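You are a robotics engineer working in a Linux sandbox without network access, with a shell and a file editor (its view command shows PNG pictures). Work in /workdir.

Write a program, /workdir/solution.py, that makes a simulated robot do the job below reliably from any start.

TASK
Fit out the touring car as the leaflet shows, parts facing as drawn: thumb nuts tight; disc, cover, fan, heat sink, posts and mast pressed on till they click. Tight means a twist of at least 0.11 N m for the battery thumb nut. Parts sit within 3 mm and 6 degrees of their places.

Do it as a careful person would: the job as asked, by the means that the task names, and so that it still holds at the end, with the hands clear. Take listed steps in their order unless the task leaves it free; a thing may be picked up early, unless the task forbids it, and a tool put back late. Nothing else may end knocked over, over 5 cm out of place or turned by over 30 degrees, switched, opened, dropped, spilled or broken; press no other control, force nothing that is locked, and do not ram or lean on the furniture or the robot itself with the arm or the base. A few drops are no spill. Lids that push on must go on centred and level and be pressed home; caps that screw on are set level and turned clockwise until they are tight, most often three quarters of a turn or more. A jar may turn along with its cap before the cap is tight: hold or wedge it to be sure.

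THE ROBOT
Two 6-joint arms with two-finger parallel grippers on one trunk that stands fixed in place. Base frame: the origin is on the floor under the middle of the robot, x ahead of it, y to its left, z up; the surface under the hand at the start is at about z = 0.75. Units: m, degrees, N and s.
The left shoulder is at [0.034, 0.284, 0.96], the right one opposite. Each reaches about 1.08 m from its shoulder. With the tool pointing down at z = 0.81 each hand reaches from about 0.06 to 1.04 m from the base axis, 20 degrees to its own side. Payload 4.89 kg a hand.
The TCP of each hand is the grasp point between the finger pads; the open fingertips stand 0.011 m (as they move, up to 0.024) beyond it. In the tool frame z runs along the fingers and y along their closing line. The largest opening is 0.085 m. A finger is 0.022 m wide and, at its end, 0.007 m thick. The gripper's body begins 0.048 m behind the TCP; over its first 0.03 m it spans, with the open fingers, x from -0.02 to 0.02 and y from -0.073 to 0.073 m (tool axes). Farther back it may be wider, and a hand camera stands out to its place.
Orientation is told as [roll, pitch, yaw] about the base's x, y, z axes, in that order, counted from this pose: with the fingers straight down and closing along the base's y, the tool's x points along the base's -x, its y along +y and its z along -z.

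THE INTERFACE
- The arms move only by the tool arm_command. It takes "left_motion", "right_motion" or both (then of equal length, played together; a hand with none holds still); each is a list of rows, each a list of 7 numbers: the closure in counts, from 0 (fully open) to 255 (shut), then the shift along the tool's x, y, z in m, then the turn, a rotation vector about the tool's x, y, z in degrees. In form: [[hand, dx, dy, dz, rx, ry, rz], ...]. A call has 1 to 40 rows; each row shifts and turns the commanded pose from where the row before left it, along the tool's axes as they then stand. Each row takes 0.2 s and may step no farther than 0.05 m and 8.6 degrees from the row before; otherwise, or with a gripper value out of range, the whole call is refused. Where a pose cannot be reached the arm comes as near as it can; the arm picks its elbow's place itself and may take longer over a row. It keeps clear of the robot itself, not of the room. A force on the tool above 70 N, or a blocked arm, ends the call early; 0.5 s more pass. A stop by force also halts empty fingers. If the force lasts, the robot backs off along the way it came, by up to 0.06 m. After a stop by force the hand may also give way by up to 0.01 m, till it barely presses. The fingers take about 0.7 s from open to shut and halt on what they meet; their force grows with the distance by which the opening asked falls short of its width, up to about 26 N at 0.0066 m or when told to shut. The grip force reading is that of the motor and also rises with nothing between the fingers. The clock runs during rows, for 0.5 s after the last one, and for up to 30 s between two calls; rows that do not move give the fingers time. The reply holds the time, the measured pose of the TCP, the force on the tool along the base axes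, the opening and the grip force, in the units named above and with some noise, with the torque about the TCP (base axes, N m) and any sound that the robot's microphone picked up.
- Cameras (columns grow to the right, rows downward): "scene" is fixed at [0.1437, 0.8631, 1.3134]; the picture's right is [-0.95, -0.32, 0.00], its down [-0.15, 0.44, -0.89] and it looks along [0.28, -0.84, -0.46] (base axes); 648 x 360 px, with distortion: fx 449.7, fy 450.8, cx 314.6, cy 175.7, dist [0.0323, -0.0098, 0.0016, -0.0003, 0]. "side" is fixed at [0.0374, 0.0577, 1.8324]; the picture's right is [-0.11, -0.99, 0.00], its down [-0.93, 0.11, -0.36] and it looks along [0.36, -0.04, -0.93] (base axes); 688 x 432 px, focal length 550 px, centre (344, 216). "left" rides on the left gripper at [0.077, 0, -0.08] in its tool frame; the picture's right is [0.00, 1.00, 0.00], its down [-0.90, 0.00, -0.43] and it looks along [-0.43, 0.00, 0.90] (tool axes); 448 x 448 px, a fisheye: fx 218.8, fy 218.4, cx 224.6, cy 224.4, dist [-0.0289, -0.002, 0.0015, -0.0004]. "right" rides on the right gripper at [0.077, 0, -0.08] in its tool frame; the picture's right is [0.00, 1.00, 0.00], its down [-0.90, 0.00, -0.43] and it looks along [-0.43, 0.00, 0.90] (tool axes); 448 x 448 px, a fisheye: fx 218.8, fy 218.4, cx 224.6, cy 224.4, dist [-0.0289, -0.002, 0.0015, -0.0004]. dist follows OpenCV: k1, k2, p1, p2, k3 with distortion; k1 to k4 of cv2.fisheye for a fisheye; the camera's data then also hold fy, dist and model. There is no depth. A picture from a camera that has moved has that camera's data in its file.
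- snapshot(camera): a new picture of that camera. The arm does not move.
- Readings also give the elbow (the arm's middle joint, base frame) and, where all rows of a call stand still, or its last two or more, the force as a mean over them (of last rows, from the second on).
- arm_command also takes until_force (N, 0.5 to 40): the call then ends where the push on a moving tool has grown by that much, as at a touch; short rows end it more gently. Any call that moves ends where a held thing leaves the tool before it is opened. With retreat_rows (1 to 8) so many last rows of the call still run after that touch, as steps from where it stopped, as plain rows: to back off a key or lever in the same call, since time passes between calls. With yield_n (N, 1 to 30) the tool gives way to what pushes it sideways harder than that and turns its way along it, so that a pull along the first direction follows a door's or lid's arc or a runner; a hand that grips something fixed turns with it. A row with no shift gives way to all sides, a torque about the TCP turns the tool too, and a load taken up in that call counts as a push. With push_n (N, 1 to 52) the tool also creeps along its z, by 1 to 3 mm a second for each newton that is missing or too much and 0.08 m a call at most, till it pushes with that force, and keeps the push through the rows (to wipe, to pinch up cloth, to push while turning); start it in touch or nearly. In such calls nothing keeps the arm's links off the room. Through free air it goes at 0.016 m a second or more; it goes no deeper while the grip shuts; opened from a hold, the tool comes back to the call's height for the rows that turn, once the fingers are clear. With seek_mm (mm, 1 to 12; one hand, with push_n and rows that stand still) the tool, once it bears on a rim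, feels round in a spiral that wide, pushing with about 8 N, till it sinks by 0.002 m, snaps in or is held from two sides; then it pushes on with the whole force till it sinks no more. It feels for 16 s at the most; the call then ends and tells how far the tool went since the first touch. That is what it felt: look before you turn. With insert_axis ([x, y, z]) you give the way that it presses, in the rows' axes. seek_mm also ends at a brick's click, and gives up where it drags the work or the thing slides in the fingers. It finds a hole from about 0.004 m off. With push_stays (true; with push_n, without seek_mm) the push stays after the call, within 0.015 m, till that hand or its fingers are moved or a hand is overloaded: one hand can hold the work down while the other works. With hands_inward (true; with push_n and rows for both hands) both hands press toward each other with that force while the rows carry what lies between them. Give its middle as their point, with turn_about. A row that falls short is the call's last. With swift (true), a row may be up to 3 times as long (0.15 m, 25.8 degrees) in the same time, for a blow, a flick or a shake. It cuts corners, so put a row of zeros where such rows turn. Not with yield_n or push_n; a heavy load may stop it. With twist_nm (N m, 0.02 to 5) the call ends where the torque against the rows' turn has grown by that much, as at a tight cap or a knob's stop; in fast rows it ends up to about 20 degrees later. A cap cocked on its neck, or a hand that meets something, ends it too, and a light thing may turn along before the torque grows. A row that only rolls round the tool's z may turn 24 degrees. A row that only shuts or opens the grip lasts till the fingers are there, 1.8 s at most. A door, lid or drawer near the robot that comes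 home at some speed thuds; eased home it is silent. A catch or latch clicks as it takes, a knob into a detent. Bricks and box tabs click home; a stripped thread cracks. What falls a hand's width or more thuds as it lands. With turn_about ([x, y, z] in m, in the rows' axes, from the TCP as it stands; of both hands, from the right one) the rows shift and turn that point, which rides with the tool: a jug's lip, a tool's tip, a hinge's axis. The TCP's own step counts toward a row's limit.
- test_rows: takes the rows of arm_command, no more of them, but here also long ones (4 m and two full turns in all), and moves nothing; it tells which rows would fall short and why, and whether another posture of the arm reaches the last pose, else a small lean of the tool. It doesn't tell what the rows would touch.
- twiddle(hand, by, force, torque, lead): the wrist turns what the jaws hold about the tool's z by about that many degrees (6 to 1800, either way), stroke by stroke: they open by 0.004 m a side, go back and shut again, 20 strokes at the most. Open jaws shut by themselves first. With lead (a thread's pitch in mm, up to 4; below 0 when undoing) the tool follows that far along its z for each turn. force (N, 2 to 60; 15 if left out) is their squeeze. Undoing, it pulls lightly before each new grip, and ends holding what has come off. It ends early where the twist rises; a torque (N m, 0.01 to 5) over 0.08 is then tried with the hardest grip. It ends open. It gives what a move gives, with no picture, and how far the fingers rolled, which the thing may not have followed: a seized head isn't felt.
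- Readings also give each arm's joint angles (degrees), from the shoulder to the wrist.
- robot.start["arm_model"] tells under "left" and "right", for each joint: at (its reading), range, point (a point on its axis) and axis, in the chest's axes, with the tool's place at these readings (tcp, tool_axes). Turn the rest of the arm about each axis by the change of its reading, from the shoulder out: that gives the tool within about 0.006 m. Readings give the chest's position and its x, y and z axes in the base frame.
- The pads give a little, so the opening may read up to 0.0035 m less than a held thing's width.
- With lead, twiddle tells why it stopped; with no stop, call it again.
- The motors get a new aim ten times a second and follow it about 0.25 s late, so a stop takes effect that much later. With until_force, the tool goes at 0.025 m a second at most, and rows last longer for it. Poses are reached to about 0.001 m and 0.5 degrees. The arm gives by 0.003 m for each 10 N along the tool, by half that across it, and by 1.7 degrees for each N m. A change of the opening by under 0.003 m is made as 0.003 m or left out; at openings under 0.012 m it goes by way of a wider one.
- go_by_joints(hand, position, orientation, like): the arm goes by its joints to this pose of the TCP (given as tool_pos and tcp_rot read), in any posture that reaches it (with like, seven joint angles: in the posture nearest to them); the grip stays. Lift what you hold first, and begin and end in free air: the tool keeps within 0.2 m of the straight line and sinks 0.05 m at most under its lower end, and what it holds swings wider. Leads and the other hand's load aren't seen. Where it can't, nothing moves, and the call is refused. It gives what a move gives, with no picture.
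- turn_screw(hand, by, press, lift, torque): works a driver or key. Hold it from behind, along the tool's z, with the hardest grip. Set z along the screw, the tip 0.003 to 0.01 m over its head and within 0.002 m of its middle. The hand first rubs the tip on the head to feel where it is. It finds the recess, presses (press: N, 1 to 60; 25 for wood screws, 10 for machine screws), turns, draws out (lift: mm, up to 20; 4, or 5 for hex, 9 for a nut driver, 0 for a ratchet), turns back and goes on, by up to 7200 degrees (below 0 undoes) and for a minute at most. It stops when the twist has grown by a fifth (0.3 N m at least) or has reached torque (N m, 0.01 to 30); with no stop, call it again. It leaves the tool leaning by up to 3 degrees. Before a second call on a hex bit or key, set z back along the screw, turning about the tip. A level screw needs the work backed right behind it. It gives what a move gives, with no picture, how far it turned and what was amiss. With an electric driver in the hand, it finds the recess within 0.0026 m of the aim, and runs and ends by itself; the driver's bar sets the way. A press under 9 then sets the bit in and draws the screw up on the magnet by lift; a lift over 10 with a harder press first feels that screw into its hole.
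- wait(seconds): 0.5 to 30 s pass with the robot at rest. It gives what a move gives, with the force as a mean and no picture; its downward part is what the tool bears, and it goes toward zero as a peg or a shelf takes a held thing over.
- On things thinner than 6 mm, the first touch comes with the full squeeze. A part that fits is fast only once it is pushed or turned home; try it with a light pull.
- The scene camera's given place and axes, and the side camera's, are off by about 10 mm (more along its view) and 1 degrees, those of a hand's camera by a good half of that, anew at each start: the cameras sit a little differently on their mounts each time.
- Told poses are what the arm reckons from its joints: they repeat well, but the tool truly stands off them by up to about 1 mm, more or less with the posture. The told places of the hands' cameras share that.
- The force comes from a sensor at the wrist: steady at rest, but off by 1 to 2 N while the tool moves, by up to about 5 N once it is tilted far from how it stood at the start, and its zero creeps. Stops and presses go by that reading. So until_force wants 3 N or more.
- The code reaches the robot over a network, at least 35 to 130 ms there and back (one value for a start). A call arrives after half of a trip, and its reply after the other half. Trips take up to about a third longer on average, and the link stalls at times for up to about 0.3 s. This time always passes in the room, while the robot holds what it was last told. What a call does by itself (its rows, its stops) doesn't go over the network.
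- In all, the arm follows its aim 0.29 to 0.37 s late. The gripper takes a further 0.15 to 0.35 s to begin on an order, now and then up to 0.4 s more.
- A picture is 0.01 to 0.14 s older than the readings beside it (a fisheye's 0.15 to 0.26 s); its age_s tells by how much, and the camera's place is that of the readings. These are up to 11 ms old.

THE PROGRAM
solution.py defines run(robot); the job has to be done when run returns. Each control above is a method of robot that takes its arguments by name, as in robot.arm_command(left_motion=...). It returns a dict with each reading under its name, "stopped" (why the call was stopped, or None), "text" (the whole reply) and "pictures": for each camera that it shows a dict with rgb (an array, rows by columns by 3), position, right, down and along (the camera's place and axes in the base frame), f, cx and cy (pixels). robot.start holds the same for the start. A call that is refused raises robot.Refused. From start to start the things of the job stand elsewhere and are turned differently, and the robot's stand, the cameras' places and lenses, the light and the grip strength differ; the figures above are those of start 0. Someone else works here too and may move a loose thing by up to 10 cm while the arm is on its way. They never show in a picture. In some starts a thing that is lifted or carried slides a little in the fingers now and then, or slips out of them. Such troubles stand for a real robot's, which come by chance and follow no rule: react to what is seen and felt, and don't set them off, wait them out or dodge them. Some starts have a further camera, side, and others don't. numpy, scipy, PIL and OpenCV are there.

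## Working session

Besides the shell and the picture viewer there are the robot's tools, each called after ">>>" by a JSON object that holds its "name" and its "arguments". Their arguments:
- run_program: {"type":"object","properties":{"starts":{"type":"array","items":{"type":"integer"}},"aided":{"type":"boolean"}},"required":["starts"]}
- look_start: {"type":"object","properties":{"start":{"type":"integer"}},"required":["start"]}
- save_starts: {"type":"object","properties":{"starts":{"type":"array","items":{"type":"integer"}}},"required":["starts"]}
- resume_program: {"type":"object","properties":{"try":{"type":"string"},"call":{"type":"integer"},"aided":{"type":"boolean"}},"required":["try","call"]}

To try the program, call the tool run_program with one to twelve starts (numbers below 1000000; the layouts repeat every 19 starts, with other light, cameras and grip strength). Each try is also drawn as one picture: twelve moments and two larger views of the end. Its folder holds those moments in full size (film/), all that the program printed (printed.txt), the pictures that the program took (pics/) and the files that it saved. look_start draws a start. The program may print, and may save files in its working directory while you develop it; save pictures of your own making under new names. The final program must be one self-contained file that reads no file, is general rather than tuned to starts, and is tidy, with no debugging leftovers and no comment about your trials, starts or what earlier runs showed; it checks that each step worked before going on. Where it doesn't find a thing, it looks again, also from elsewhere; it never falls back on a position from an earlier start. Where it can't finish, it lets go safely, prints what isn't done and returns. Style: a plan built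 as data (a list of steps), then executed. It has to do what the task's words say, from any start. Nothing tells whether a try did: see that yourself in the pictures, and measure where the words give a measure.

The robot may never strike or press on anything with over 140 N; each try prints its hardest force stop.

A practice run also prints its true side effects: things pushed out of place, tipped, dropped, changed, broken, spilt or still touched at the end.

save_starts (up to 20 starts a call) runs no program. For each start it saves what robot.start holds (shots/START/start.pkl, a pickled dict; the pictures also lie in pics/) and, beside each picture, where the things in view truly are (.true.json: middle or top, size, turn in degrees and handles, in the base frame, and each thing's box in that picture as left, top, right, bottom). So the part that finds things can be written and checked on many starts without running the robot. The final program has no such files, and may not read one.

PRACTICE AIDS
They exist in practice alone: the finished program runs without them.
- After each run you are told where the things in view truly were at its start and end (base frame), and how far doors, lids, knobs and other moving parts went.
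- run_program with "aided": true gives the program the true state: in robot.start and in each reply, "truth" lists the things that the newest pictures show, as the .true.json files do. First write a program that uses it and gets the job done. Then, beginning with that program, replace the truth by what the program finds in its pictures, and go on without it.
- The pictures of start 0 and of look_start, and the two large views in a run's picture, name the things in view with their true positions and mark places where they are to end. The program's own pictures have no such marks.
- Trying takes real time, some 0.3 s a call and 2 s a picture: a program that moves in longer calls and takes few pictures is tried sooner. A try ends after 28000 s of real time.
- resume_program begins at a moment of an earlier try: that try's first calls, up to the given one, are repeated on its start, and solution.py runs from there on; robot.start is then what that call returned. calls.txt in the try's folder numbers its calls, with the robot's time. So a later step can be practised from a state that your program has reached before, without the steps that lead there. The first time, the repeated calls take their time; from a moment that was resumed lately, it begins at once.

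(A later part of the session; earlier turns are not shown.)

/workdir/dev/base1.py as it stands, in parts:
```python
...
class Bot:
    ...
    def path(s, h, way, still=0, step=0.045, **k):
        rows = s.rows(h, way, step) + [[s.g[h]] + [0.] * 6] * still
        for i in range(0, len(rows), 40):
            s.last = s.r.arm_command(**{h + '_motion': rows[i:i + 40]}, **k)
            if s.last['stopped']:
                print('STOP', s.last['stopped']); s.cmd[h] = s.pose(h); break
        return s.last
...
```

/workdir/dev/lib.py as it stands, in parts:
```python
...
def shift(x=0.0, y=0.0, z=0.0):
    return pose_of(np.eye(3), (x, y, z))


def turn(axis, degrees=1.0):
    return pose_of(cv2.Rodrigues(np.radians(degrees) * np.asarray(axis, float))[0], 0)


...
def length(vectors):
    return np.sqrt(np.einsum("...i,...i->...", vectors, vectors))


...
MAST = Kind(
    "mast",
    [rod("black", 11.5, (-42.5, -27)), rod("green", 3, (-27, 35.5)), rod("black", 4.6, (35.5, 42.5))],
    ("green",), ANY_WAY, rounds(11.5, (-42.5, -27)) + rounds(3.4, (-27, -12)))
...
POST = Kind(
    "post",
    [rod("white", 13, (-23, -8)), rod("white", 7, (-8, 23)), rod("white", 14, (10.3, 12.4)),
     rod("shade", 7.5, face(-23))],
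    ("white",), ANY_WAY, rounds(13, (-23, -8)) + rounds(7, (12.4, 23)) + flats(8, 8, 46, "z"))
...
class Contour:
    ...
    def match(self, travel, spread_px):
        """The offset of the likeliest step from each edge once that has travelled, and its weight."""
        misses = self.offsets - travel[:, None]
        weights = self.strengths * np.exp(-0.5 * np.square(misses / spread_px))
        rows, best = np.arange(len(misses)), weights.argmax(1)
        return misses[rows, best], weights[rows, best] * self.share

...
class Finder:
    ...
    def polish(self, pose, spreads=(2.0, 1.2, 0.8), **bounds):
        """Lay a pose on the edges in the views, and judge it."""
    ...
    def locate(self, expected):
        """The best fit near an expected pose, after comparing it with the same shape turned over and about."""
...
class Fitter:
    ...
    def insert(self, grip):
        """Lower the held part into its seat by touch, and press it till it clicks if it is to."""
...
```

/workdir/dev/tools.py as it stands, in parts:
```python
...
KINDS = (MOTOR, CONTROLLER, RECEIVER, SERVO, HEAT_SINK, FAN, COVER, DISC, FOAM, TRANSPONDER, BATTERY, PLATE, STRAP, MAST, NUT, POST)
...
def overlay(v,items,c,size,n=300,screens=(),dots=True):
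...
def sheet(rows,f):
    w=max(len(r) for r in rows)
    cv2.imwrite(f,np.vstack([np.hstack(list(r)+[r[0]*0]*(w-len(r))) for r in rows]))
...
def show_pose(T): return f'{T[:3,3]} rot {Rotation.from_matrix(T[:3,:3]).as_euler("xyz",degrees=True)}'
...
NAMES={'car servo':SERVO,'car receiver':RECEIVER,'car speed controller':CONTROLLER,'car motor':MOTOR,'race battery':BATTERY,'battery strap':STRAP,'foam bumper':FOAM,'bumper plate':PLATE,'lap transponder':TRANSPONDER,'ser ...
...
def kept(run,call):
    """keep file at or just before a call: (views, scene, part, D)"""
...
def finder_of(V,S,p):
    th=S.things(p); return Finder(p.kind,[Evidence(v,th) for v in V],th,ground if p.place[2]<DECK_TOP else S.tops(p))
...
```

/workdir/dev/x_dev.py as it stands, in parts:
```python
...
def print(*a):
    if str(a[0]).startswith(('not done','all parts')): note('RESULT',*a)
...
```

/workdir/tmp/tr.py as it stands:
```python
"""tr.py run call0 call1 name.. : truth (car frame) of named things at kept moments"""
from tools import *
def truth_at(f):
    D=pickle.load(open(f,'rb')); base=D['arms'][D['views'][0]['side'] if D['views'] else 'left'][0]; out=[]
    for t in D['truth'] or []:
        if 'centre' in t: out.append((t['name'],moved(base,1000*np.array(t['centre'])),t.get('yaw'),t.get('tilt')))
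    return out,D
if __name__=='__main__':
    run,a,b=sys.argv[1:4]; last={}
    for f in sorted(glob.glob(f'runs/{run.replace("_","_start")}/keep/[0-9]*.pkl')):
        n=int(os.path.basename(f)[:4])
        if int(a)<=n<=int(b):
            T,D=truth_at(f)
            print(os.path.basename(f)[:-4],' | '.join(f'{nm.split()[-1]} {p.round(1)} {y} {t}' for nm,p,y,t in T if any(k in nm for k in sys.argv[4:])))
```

```bash
cd /workdir && python3 dev/lg.py 018_56 640 706 | cut -c1-400 | head -6; python3 dev/lg.py 018_54 cover | cut -c1-250 | head -9; ./py tmp/tr.py 018_54 355 440 cover | cut -c1-60; python3 dev/lg.py 018_54 foam | cut -c1-250 | head -7;  ./py tmp/tr.py 018_54 630 700 foam | cut -c1-60
```

```text
 693 seen 0.46 o0.3 [109 -197.9 19.4] [-7 54 -103] | misfit 214.5 -18.6 109.8 | TROUBLE the left hand has no room to grip it 
 705 seen 0.46 o0.3 [111.7 -197 18.7] [175 57 -99] | misfit 212.6 -19.3 108.2 | TROUBLE the right hand has no room to grip it

#357 t525 cover 
 367 seen 0.74 o2.8 [162.6 -79.1 6.1] [0 -1 87] | misfit 182.5 -36.6 87.0 | grip left SPOT c4.4 15/15 w37+8/10 to [290 -56 6.8] [0 0 0] | took 0.5 w37.2/37.0 | > uf=4.5 z=40.5 F=[0 1 0] w=37.2 | TROUBLE it did not come free 
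 394 seen 0.72 o2.9 [163.8 -77.5 6.2] [0 0 -86] | misfit 182.4 -36.5 86.0 | grip left SPOT c4.1 15/15 w37+4/10 to [290 -56 6.8] [0 0 180] | took 0.3 w36.9/37.0 | > uf=4.5 z=40.9 F=[1 1 0] w=36.9 | TROUBLE it did not come free 
 423 seen 0.69 o2.8 [163.9 -77.3 6.3] [0 0 -86] | misfit 182.3 -36.4 86.0 | grip left SPOT c6.6 0/0 w37+4/10 to [290 -56 6.8] [0 0 0] | took 1.0 w36.9/37.0 | > uf=4.5 z=46.1 F=[0 1 0] w=36.9 | TROUBLE it did not come free 
 452 seen 0.73 o2.9 [163.6 -77.7 6] [1 0 -86] | misfit 182.3 -36.7 85.7 | grip left SPOT c7.1 14/15 w37+4/10 to [290 -56 6.8] [0 0 180] | took 0.6 w36.9/37.0 | > uf=4.5 z=39.9 F=[0 1 1] w=36.9 | TROUBLE it did not come free 
 481 seen 0.70 o2.9 [163.6 -77.5 6.3] [1 0 -86] | misfit 182.3 -36.4 85.7 | grip left SPOT c10.1 14/15 w37+4/10 to [290 -56 6.8] [0 0 0] | took 0.8 w37.2/37.0 | > uf=4.5 z=41.9 F=[0 0 1] w=37.2 | TROUBLE it did not come free 
 510 seen 0.71 o2.8 [163.9 -77.6 6.2] [-1 0 94] | misfit 182.5 -36.5 85.6 | grip left SPOT c10.0 14/15 w37+4/10 to [290 -56 6.8] [0 0 180] | took 1.2 w36.9/37.0 | > uf=4.5 z=41.5 F=[1 1 0] w=36.9 | TROUBLE it did not come free 
 539 seen 0.69 o2.9 [163.8 -77.3 6.4] [0 0 -86] | misfit 182.3 -36.3 86.2 | grip left SPOT c12.5 0/0 w37+4/10 to [290 -56 6.8] [0 0 0] | took 0.7 w36.9/37.0 | out [9.6 -5.4 16.6] | TF=[1 -1 1] | down: left 0.4 
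0367_close cover [162.5 -79.7   6.2] 177.0 0
0379_handA cover [163.5 -78.7   7.2] -176.0 0
0394_close cover [163.5 -77.7   6.2] -175.0 0
0406_handA cover [163.5 -77.7   7.2] -176.0 0
0423_close cover [163.5 -77.7   6.2] -176.0 0
0435_handA cover [163.5 -76.7   7.2] -176.0 0

#626 t982 foam bumper 
 636 seen 0.71 o0.8 [134.7 129.7 9.2] [0 0 34] | misfit 141.6 -28.8 33.9 | grip left SEAT c3.2 0/0 w36+10/10 | took 0.6 w24.4/36.0 | out [-22.4 39.1 0.5] | > uf=4.5 z=32.5 F=[-2 0 6] w=24.4 | TF=[0 0 1] | TROUBLE it did not come free 
 664 seen 0.72 o1.3 [133.6 131.4 9.3] [0 0 34] | misfit 143.6 -28.7 34.1 | grip left SPOT c0.8 15/15 w36+10/10 to [310 -16 9.4] [0 0 30] | took 0.3 w24.4/36.0 | out [-22.6 38.9 0.4] | > uf=4.5 z=30.1 F=[1 0 0] w=24.4 | TF=[1 0 1] | TROUBLE it did not
 693 seen 0.67 o1.2 [133.5 132.6 9.3] [0 0 34] | misfit 144.8 -28.7 34.0 | grip left SEAT c6.0 1/0 w36+10/10 | took 1.0 w24.4/36.0 | out [-22.8 38.8 0.4] | > uf=4.5 z=31.2 F=[0 0 1] w=24.4 | TF=[0 0 1] | TROUBLE it did not come free 
 722 seen 0.66 o1.2 [132.6 134.3 9.3] [0 0 34] | misfit 146.6 -28.7 34.1 | grip left SPOT c1.3 30/30 w36+10/10 to [310 -16 9.4] [0 0 0] | took 0.8 w24.4/36.0 | out [-22.2 39.2 0.5] | > uf=4.5 z=29.2 F=[-4 -2 7] w=24.4 | TROUBLE it did not come free 
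 751 seen 0.69 o1.1 [130.3 138.3 9] [0 0 34] | misfit 151.3 -29.0 33.9 | grip left SPOT c2.3 45/45 w36+10/10 to [310 -16 9.4] [0 0 30] | took 1.0 w24.7/36.0 | out [-0.1 19.9 0.2] | down: left 0.7 
0636_close bumper [135.  129.3   9.3] -56.0 0
0649_handA bumper [134.  129.4   9.3] -56.0 0
0664_close bumper [133.  131.4   9.3] -56.0 0
0676_handA bumper [134.  131.4   9.3] -56.0 0
0693_close bumper [133.  132.4   9.3] -56.0 0
```

```bash
cd /workdir && grep -h "took:" runs/018_start*/log.txt | sed 's/.*width //' | tr -d '[]' | awk '{split($1,a,"/"); k=a[2]; n[k]++; s[k]+=$4; if($4>m[k])m[k]=$4} END{for(k in n) printf "%s: n%d mean %.1f max %.1f | ",k,n[k],s[k]/n[k],m[k]; print ""}'; grep -A3 "took:" runs/018_start54/log.txt | awk '$1>640 && $1<770' | cut -c1-150 | head -12; python3 dev/lg.py 018_38 foam | cut -c1-250 | head -4; python3 dev/lg.py 018_3 foam | cut -c1-420 | head -6;  python3 dev/lg.py 018_56 foam | cut -c1-420 | head -8; ./py tmp/tr.py 018_56 520 720 foam | cut -c1-60
```

```text
37.0: n17 mean 0.6 max 2.2 | 2.8: n1 mean 0.6 max 0.6 | 18.0: n1 mean 2.4 max 2.4 | 25.0: n14 mean 0.6 max 1.4 | 32.0: n13 mean 0.7 max 1.8 | 13.0: n41 mean 0.3 max 2.0 | 3.4: n12 mean 0.9 max 3.0 | 47.0: n14 mean 0.4 max 1.5 | 20.0: n23 mean 0.6 max 2.5 | 30.0: n3 mean 0.5 max 1.2 | 16.0: n26 mean 0.1 max 1.5 | 7.0: n30 mean 0.3 max 1.8 | 26.0: n5 mean 0.3 max 0.9 | 40.0: n7 mean 0.5 max 3.0 | 6.6: n10 mean 0.7 max 1.2 | 36.0: n24 mean 2.5 max 4.1 | 29.0: n13 mean 0.4 max 0.9 | 17.0: n4 mean 2.9 max 9.2 | 24.0: n13 mean 0.3 max 1.1 | 46.0: n2 mean 1.1 max 1.3 | 60.0: n15 mean 0.3 max 1.0 | 27.0: n1 mean 1.2 max 1.2 | 34.0: n4 mean 0.9 max 1.4 | 55.5: n3 mean 0.5 max 0.9 | 22.0: n15 mean 0.1 max 1.1 | 
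648 1011   took: left 0.6 width 24.4/36.0 [ 0.1 -0.2  3.9]
649 1011   out [-22.4  39.1   0.5]
650 1013       > until_force=4.5 z=32.5 F=[-2. -0.  6.] w=24.4 TOUCH 
651 1014       > until_force=3 z=32.5 F=[0. 0. 1.] w=24.4 TOUCH 
675 1049   took: left 0.3 width 24.4/36.0 [ 0.2 -1.2  2.9]
676 1049   out [-22.6  38.9   0.4]
677 1050       > until_force=4.5 z=30.1 F=[ 1. -0.  0.] w=24.4 TOUCH 
678 1052       > until_force=3 z=29.9 F=[ 1. -0.  1.] w=24.4 TOUCH 
704 1090   took: left 1.0 width 24.4/36.0 [-0.3  0.   3.2]
705 1090   out [-22.8  38.8   0.4]
706 1092       > until_force=4.5 z=31.2 F=[ 0. -0.  1.] w=24.4 TOUCH 
707 1093       > until_force=3 z=31.1 F=[ 0. -0.  1.] w=24.4 TOUCH 

#441 t657 foam bumper 
 451 seen 0.77 o0.9 [38.1 -100.9 9] [0 -1 -94] | misfit 183.6 -29.0 93.9 | grip left SEAT c3.0 1/0 w36+7/10 | took 0.6 w24.4/36.0 | out [-20 0.4 0.2] | > uf=4.5 z=31.6 F=[0 -1 1] w=24.4 | TF=[0 0 0] | TROUBLE it did not come free 
 478 seen 0.77 o0.7 [37.5 -101.7 9] [0 0 -94] | misfit 184.6 -29.0 93.5 | grip left SPOT c0.8 0/0 w36+7/10 to [250 64 9.4] [0 0 -30] | took 0.8 w24.1/36.0 | out [-19.9 0.8 0.2] | down: left 1.0 

#405 t582 foam bumper 
 415 seen 0.69 o0.4 [231.8 214.3 2.9] [0 -43 -90] | misfit 218.1 -35.1 97.4 | grip left SEAT c5.6 43/0 w36+7/10 | took 0.3 w25.3/36.0 | > uf=4.5 z=26.3 F=[0 -1 0] w=25.3 | TF=[1 -2 -1] | TROUBLE it did not come free 
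 442 seen 0.72 o1.1 [231.5 222.1 2] [-61 -90 151] | misfit 225.7 -36.0 120.1 | grip left SPOT c7.5 0/45 w18+10/10 to [300 -26 19.4] [-180 -45 60] | took 0.5 w12.5/18.0 | down: left 0.9 
 471 seen 0.65 o1.4 [308 -12.8 9.6] [0 0 59] | misfit 117.1 -28.4 58.6 | grip left SEAT c2.4 0/0 w36+10/10 | took 0.9 w25.3/36.0 | TF=[1 0 1] | at [0.1 0.2 31.5] | > push=10 seek=3 z=92.5 F=[-5 6 8] w=24.8 | > push=2 z=92.6 F=[-2 5 3] w=25.3 | at [-2.2 -0.6 31] | TF=[1 -1 1] | at [-0.2 -0.4 31.6] | > push=10 seek=6 z=92.7 F=[-5 -1 8] w=25.3 | > push=2 z=92.9 F=[0 0 1] w=25.3 | at [6.6 -2.5 31.3] | down: left 1.0 | TR
 517 seen 0.63 o1.5 [307 -12.9 9.3] [0 -1 58] | misfit 116.1 -28.7 58.2 | grip left SEAT c5.3 1/0 w36+10/10 | took 0.6 w25.3/36.0 | TF=[1 1 1] | at [-0.8 0.3 31.2] | > push=10 seek=3 z=59.4 F=[1 1 1] w=36.0 SANK | at [0.5 0.7 -0.5] | near 0.56 1170 free 0.56 1174 

#492 t774 foam bumper 
 502 seen 0.73 o1.6 [151.4 228.8 -6.3] [0 0 84] | misfit 232.3 -44.3 84.2 | grip left SPOT c5.9 15/15 w36+4/10 to [300 14 9.4] [0 0 0] | took 0.6 w24.5/36.0 | TF=[-1 -1 0] | down: left 1.4 
 531 seen 0.11 o1.3 [244.4 11.3 48.6] [-116 40 143] 
 615 seen 0.29 o0.9 [-565.4 -460.4 -3.9] [-6 10 -27] 
 693 seen 0.46 o0.3 [109 -197.9 19.4] [-7 54 -103] | misfit 214.5 -18.6 109.8 | TROUBLE the left hand has no room to grip it 
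 705 seen 0.46 o0.3 [111.7 -197 18.7] [175 57 -99] | misfit 212.6 -19.3 108.2 | TROUBLE the right hand has no room to grip it 
 717 seen 0.49 o0.3 [110.7 -198 19.1] [171 54 -105] | misfit 213.9 -18.9 110.6 | TROUBLE the left hand has no room to grip it 
0531_close bumper [301.1  12.7   9.9] -91.0 0
0543_search bumper [301.1  12.7   9.9] -91.0 0
0609_search bumper [301.1  12.7   9.9] -91.0 0
0615_close bumper [301.1  15.3   8.3] -91.0 0
0615_search bumper [301.1  12.7   9.9] -91.0 0
0682_search bumper [301.1  12.7   9.9] -91.0 0
0693_close bumper [301.1  12.7   9.9] -91.0 0
0705_close bumper [301.1  15.3   8.3] -91.0 0
0717_close bumper [301.1  12.7   9.9] -91.0 0
```

```bash
cd /workdir && cat > tmp/t2.py <<'E'
from tools import *
V,S,p,D=kept('018_56',531); print(show_pose(p.pose))
F=finder_of(V,S,p)
def sh(n,f): print(n,show_pose(f.pose),'odds %.0f px %.0f found %.0f edges %.0f score %.0f sup %.2f'%(f.odds,f.pixels,f.found,f.edges,f.score,f.support))
sh('exp',F.polish(p.pose)); sh('loc',F.locate(p.pose)); T=shift(301,12.7,9.4)@turn(Z,-1); f=F.polish(T); sh('true',f)
sheet([[overlay(v,[(p.kind.solid,f.pose)],p.place,200,n=420,screens=F.things+[v.hand]) for v in V]],'tmp/o.png')
E
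./py tmp/t2.py
```

```text
[300.99  13.53  10.04] rot [ 0.14  0.04 -0.12]
exp [300.49  13.05   9.53] rot [ 0.19 -0.17 -0.73] odds 38467 px 31318 found 336 edges 553 score 1742 sup 0.60
loc [300.49  13.05   9.53] rot [ 0.19 -0.17 -0.73] odds 38467 px 31318 found 336 edges 553 score 1742 sup 0.60
true [300.49  13.05   9.53] rot [ 0.19 -0.16 -0.73] odds 38518 px 31319 found 336 edges 553 score 1744 sup 0.60
```

View /workdir/tmp/o.png

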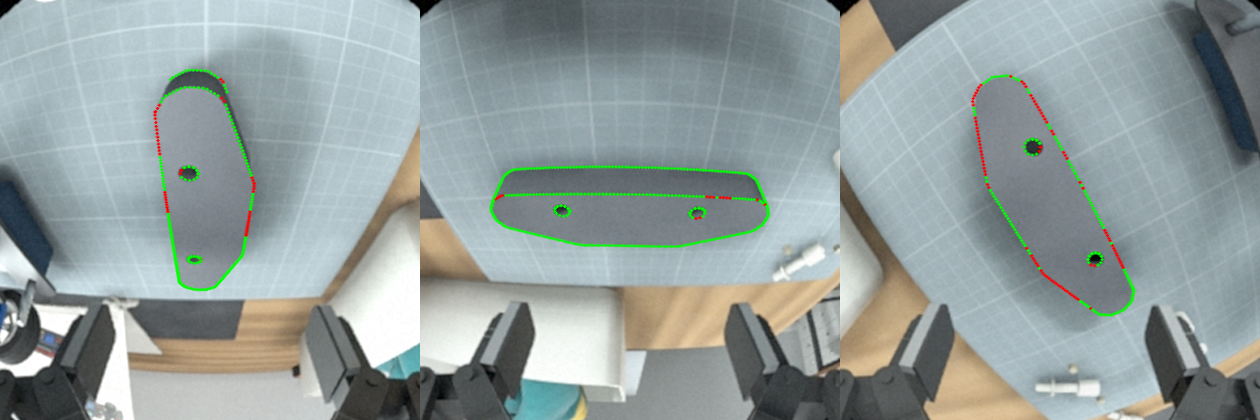

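```bash
cd /workdir && python3 dev/lg.py 018_43 845 1020 | cut -c1-230 | head -9; python3 dev/lg.py 018_43 1100 1206 | cut -c1-330 | tail -7 | head -5; python3 dev/lg.py 018_23 foam | cut -c1-230 | head -10;  ./py tmp/tr.py 018_23 420 480 foam | cut -c1-60
cat > tmp/sup.py <<'E'
from tools import *
import re,collections
sys.path.insert(0,'tmp'); from tr import truth_at
R=collections.defaultdict(list); bad=[]
for d in sorted(glob.glob('runs/01[68]_start*')):
    for l in open(d+'/log.txt'):
        m=re.match(r'(\d+) \d+   seen (\S+) odds (\S+) \[([^\]]*)\]',l)
        if not m: continue
        f=f'{d}/keep/{int(m[1]):04d}_close.pkl'; T,D=truth_at(f); k=KINDS[D['kind']]; P=np.array(m[4].split(),float)
        e=min([length(p-P) for n,p,_,_ in T if NAMES.get(n) is k],default=99)
        if k in(POST,MAST) or e<6: R[k.name].append((float(m[2]),float(m[3])))
        else: bad.append(f'{d[5:].replace("start","")}:{m[1]} {k.name[:5]} {m[2]} o{m[3]} e{e:.0f}')
print(' | '.join(f'{k[:6]} n{len(v)} {np.sort(np.array(v)[:,0])[:3]} o{np.array(v)[:,1].min()}' for k,v in R.items())); print(' | '.join(b for b in bad if float(b.split()[-3])>0.25))
E
./py tmp/sup.py
```

```text
#845 t1666 post 
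 855 seen 0.69 o1.9 [222.8 -136.2 -8.9] [-89 -23 47] | misfit 113.1 -81.9 89.0 | grip left SEAT c8.2 29/60 w13+7/7 | TF=[-1 2 2] | TROUBLE the fingers met something on their way to it 
 877 seen 0.69 o2.0 [222.6 -136 -8.7] [-89 -1 47] | misfit 112.8 -81.7 88.9 | grip left SEAT c10.7 29/60 w13+7/7 | TF=[1 1 1] | TROUBLE the fingers met something on their way to it 
 901 seen 0.66 o1.6 [223 -136.1 -8.9] [-90 6 47] | misfit 113.0 -81.9 89.6 | grip left SEAT c14.4 30/60 w13+4/4 | TF=[-1 1 1] | TROUBLE the fingers met something on their way to it 
 925 seen 0.68 o1.7 [222.9 -136 -8.9] [-89 5 47] | misfit 112.9 -81.9 89.4 | barred put [194.9 -48.9 71.8] [180 60 -60] | grip left SEAT c17.7 29/60 w13+4/4 | TF=[-1 2 1] | TROUBLE the fingers met something on their way to it 
 952 seen 0.66 o1.6 [223.2 -136 -8.7] [89 50 -134] | misfit 113.1 -81.7 89.3 | grip left SEAT c19.7 29/60 w13+7/7 | TF=[1 2 1] | TROUBLE the fingers met something on their way to it 
 976 seen 0.63 o1.6 [223 -135.9 -8.6] [-90 19 47] | misfit 112.9 -81.6 90.3 | barred put [194.9 -48.9 71.8] [180 60 -60] | grip left SEAT c25.2 30/60 w13+7/4 | TF=[0 1 2] | TROUBLE the fingers met something on their way to it 
 1003 seen 0.65 o1.7 [222.9 -136 -8.8] [-89 -30 47] | misfit 112.9 -81.8 89.2 | barred put [194.9 -48.9 71.8] [180 60 -60] | grip left SEAT c26.7 29/60 w13+4/4 | TF=[0 1 1] | TROUBLE the fingers met something on their way to it | 
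| took 0.3 w12.8/13.0 | down: left 0.8 
 1119 seen 0.62 o2.3 [309.6 4.3 7.4] [-88 34 31] | misfit 460.8 -91.3 88.2 | grip left SPOT c7.4 28/60 w13+4/7 to [310 4 25.6] [0 0 0] | took 0.5 w12.8/13.0 | down: left 0.6 | TROUBLE the left: it fell short 
 1149 seen 0.52 o2.0 [309.7 4.6 22.6] [1 0 6] | misfit 460.8 -76.1 0.7 | grip left SEAT c0.7 1/0 w7+10/10 | took 0.8 w6.8/7.0 | TF=[0 0 1] | at [-0.5 0.2 7.5] | > push=25 seek=3 z=136.2 F=[-1 -1 2] w=6.8 SANK snap | at [-0.8 0.8 -0.3] 
#1170 t2241 post 
 1180 seen 0.52 o1.8 [344.5 122.5 22.8] [0 0 -60] | misfit 221.4 -50.2 0.4 | grip left SEAT c0.6 0/0 w7+10/10 | took 0.5 w6.8/7.0 | TF=[0 0 1] | at [0.2 0.5 8.3] | > push=25 seek=3 z=110.5 F=[-3 5 9] w=6.8 | > push=2 z=110.8 F=[0 4 1] w=6.8 | at [-2 -0.8 0.3] | > push=28 z=109.5 F=[-6 6 28] w=6.8 snap | > push=2 z=109.5 F=[-1 4 

#418 t628 foam bumper 
 428 seen 0.79 o1.9 [49.8 226.9 -6.6] [0 0 88] | misfit 267.5 -44.6 88.0 | grip left SPOT c9.9 45/45 w36+13/10 to [300 4 9.4] [0 0 0] | TF=[1 1 0] | TROUBLE the fingers met something on their way to it 
 450 seen 0.78 o2.2 [49.9 226.8 -6.9] [0 0 88] | misfit 267.4 -44.9 87.6 | grip left SPOT c10.0 45/45 w36+13/10 to [300 4 9.4] [0 0 30] | TF=[1 1 0] | TROUBLE the fingers met something on their way to it 
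 474 seen 0.79 o2.0 [50.1 227.2 -6.7] [0 0 87] | misfit 267.6 -44.7 87.3 | grip left SPOT c11.6 60/45 w36+13/10 to [300 4 26] [15 0 30] | TF=[2 2 1] | TROUBLE the fingers met something on their way to it 
 498 seen 0.77 o2.4 [50.6 226.7 -6.8] [0 0 87] | misfit 267.0 -44.8 87.0 | grip left SPOT c13.1 45/45 w36+13/10 to [300 4 9.4] [0 0 0] | TF=[1 2 1] | TROUBLE the fingers met something on their way to it 
 522 seen 0.76 o2.0 [50.8 226.5 -6.5] [0 0 87] | misfit 266.7 -44.5 86.7 | grip left SPOT c13.2 45/45 w36+13/10 to [300 4 9.4] [0 0 30] | TF=[2 2 1] | TROUBLE the fingers met something on their way to it 
 546 seen 0.76 o1.9 [50.8 226.4 -6.6] [0 -1 86] | misfit 266.7 -44.6 86.5 | grip left SPOT c14.8 60/45 w36+13/10 to [300 4 26] [15 0 30] | TF=[2 2 0] | TROUBLE the fingers met something on their way to it 
 570 seen 0.76 o2.0 [52.6 225.8 -6.5] [0 0 87] | misfit 265.2 -44.5 86.8 | grip left SPOT c17.8 45/45 w36+13/10 to [300 4 9.4] [0 0 0] | TF=[1 2 1] | took 3.0 w0.0/36.0 | TROUBLE the fingers did not close on it | GAVE UP 
#1039 t1939 foam bumper 
0428_close bumper [ 49.6 228.   -7.3] -2.0 0
0450_close bumper [ 50.6 228.   -7.3] -2.0 0
0474_close bumper [ 50.6 228.   -7.3] -3.0 0
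motor n50 [0.52 0.56 0.58] o1.5 | speed  n56 [0.51 0.51 0.51] o0.1 | receiv n60 [0.51 0.57 0.59] o1.6 | servo n61 [0.42 0.46 0.46] o0.2 | heat s n32 [0.54 0.64 0.66] o1.5 | fan n29 [0.45 0.48 0.53] o0.5 | cover n38 [0.58 0.6  0.62] o1.9 | disc n26 [0.57 0.61 0.62] o1.8 | foam b n99 [0.56 0.56 0.57] o0.3 | transp n63 [0.43 0.48 0.48] o2.1 | batter n61 [0.38 0.47 0.48] o1.2 | bumper n44 [0.63 0.65 0.66] o2.1 | strap n48 [0.68 0.69 0.69] o2.0 | thumb  n141 [0.53 0.54 0.55] o0.8 | mast n30 [0.39 0.53 0.56] o1.0 | post n152 [0.   0.15 0.47] o0.0
016_23:144 motor 0.47 o1.5 e6 | 016_28:142 motor 0.62 o2.1 e6 | 016_3:74 motor 0.58 o2.4 e6 | 016_3:150 motor 0.63 o1.7 e6 | 016_32:112 motor 0.64 o2.1 e6 | 018_3:74 motor 0.59 o2.4 e6 | 018_3:603 trans 0.45 o1.4 e257 | 018_3:628 trans 0.28 o1.6 e261 | 018_31:109 motor 0.68 o2.2 e6 | 018_31:197 motor 0.58 o1.8 e6 | 018_56:615 foam  0.29 o0.9 e989 | 018_56:693 foam  0.46 o0.3 e285 | 018_56:705 foam  0.46 o0.3 e285 | 018_56:717 foam  0.49 o0.3 e284 | 018_56:729 foam  0.52 o0.3 e285 | 018_56:741 foam  0.45 o0.4 e276 | 018_56:753 foam  0.43 o0.5 e277 | 018_56:765 foam  0.41 o0.2 e274 | 018_56:1127 foam  0.40 o0.3 e282 | 018_56:1140 foam  0.51 o0.3 e285 | 018_56:1152 foam  0.41 o0.6 e294 | 018_56:1164 foam  0.44 o0.3 e291 | 018_56:1176 foam  0.47 o0.2 e270 | 018_56:1188 foam  0.48 o0.2 e271 | 018_56:1200 foam  0.42 o0.3 e289
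```

```bash
cd /workdir; cp -r src src_v5; wc -l src/*.py
```

```text
   216 src/10_geometry.py
   289 src/20_models.py
   186 src/30_vision.py
   137 src/35_colour.py
   177 src/40_arm.py
   277 src/45_search.py
   255 src/50_planning.py
   307 src/52_grips.py
    86 src/55_calibration.py
   157 src/60_cell.py
   352 src/70_skills.py
  2439 total
```

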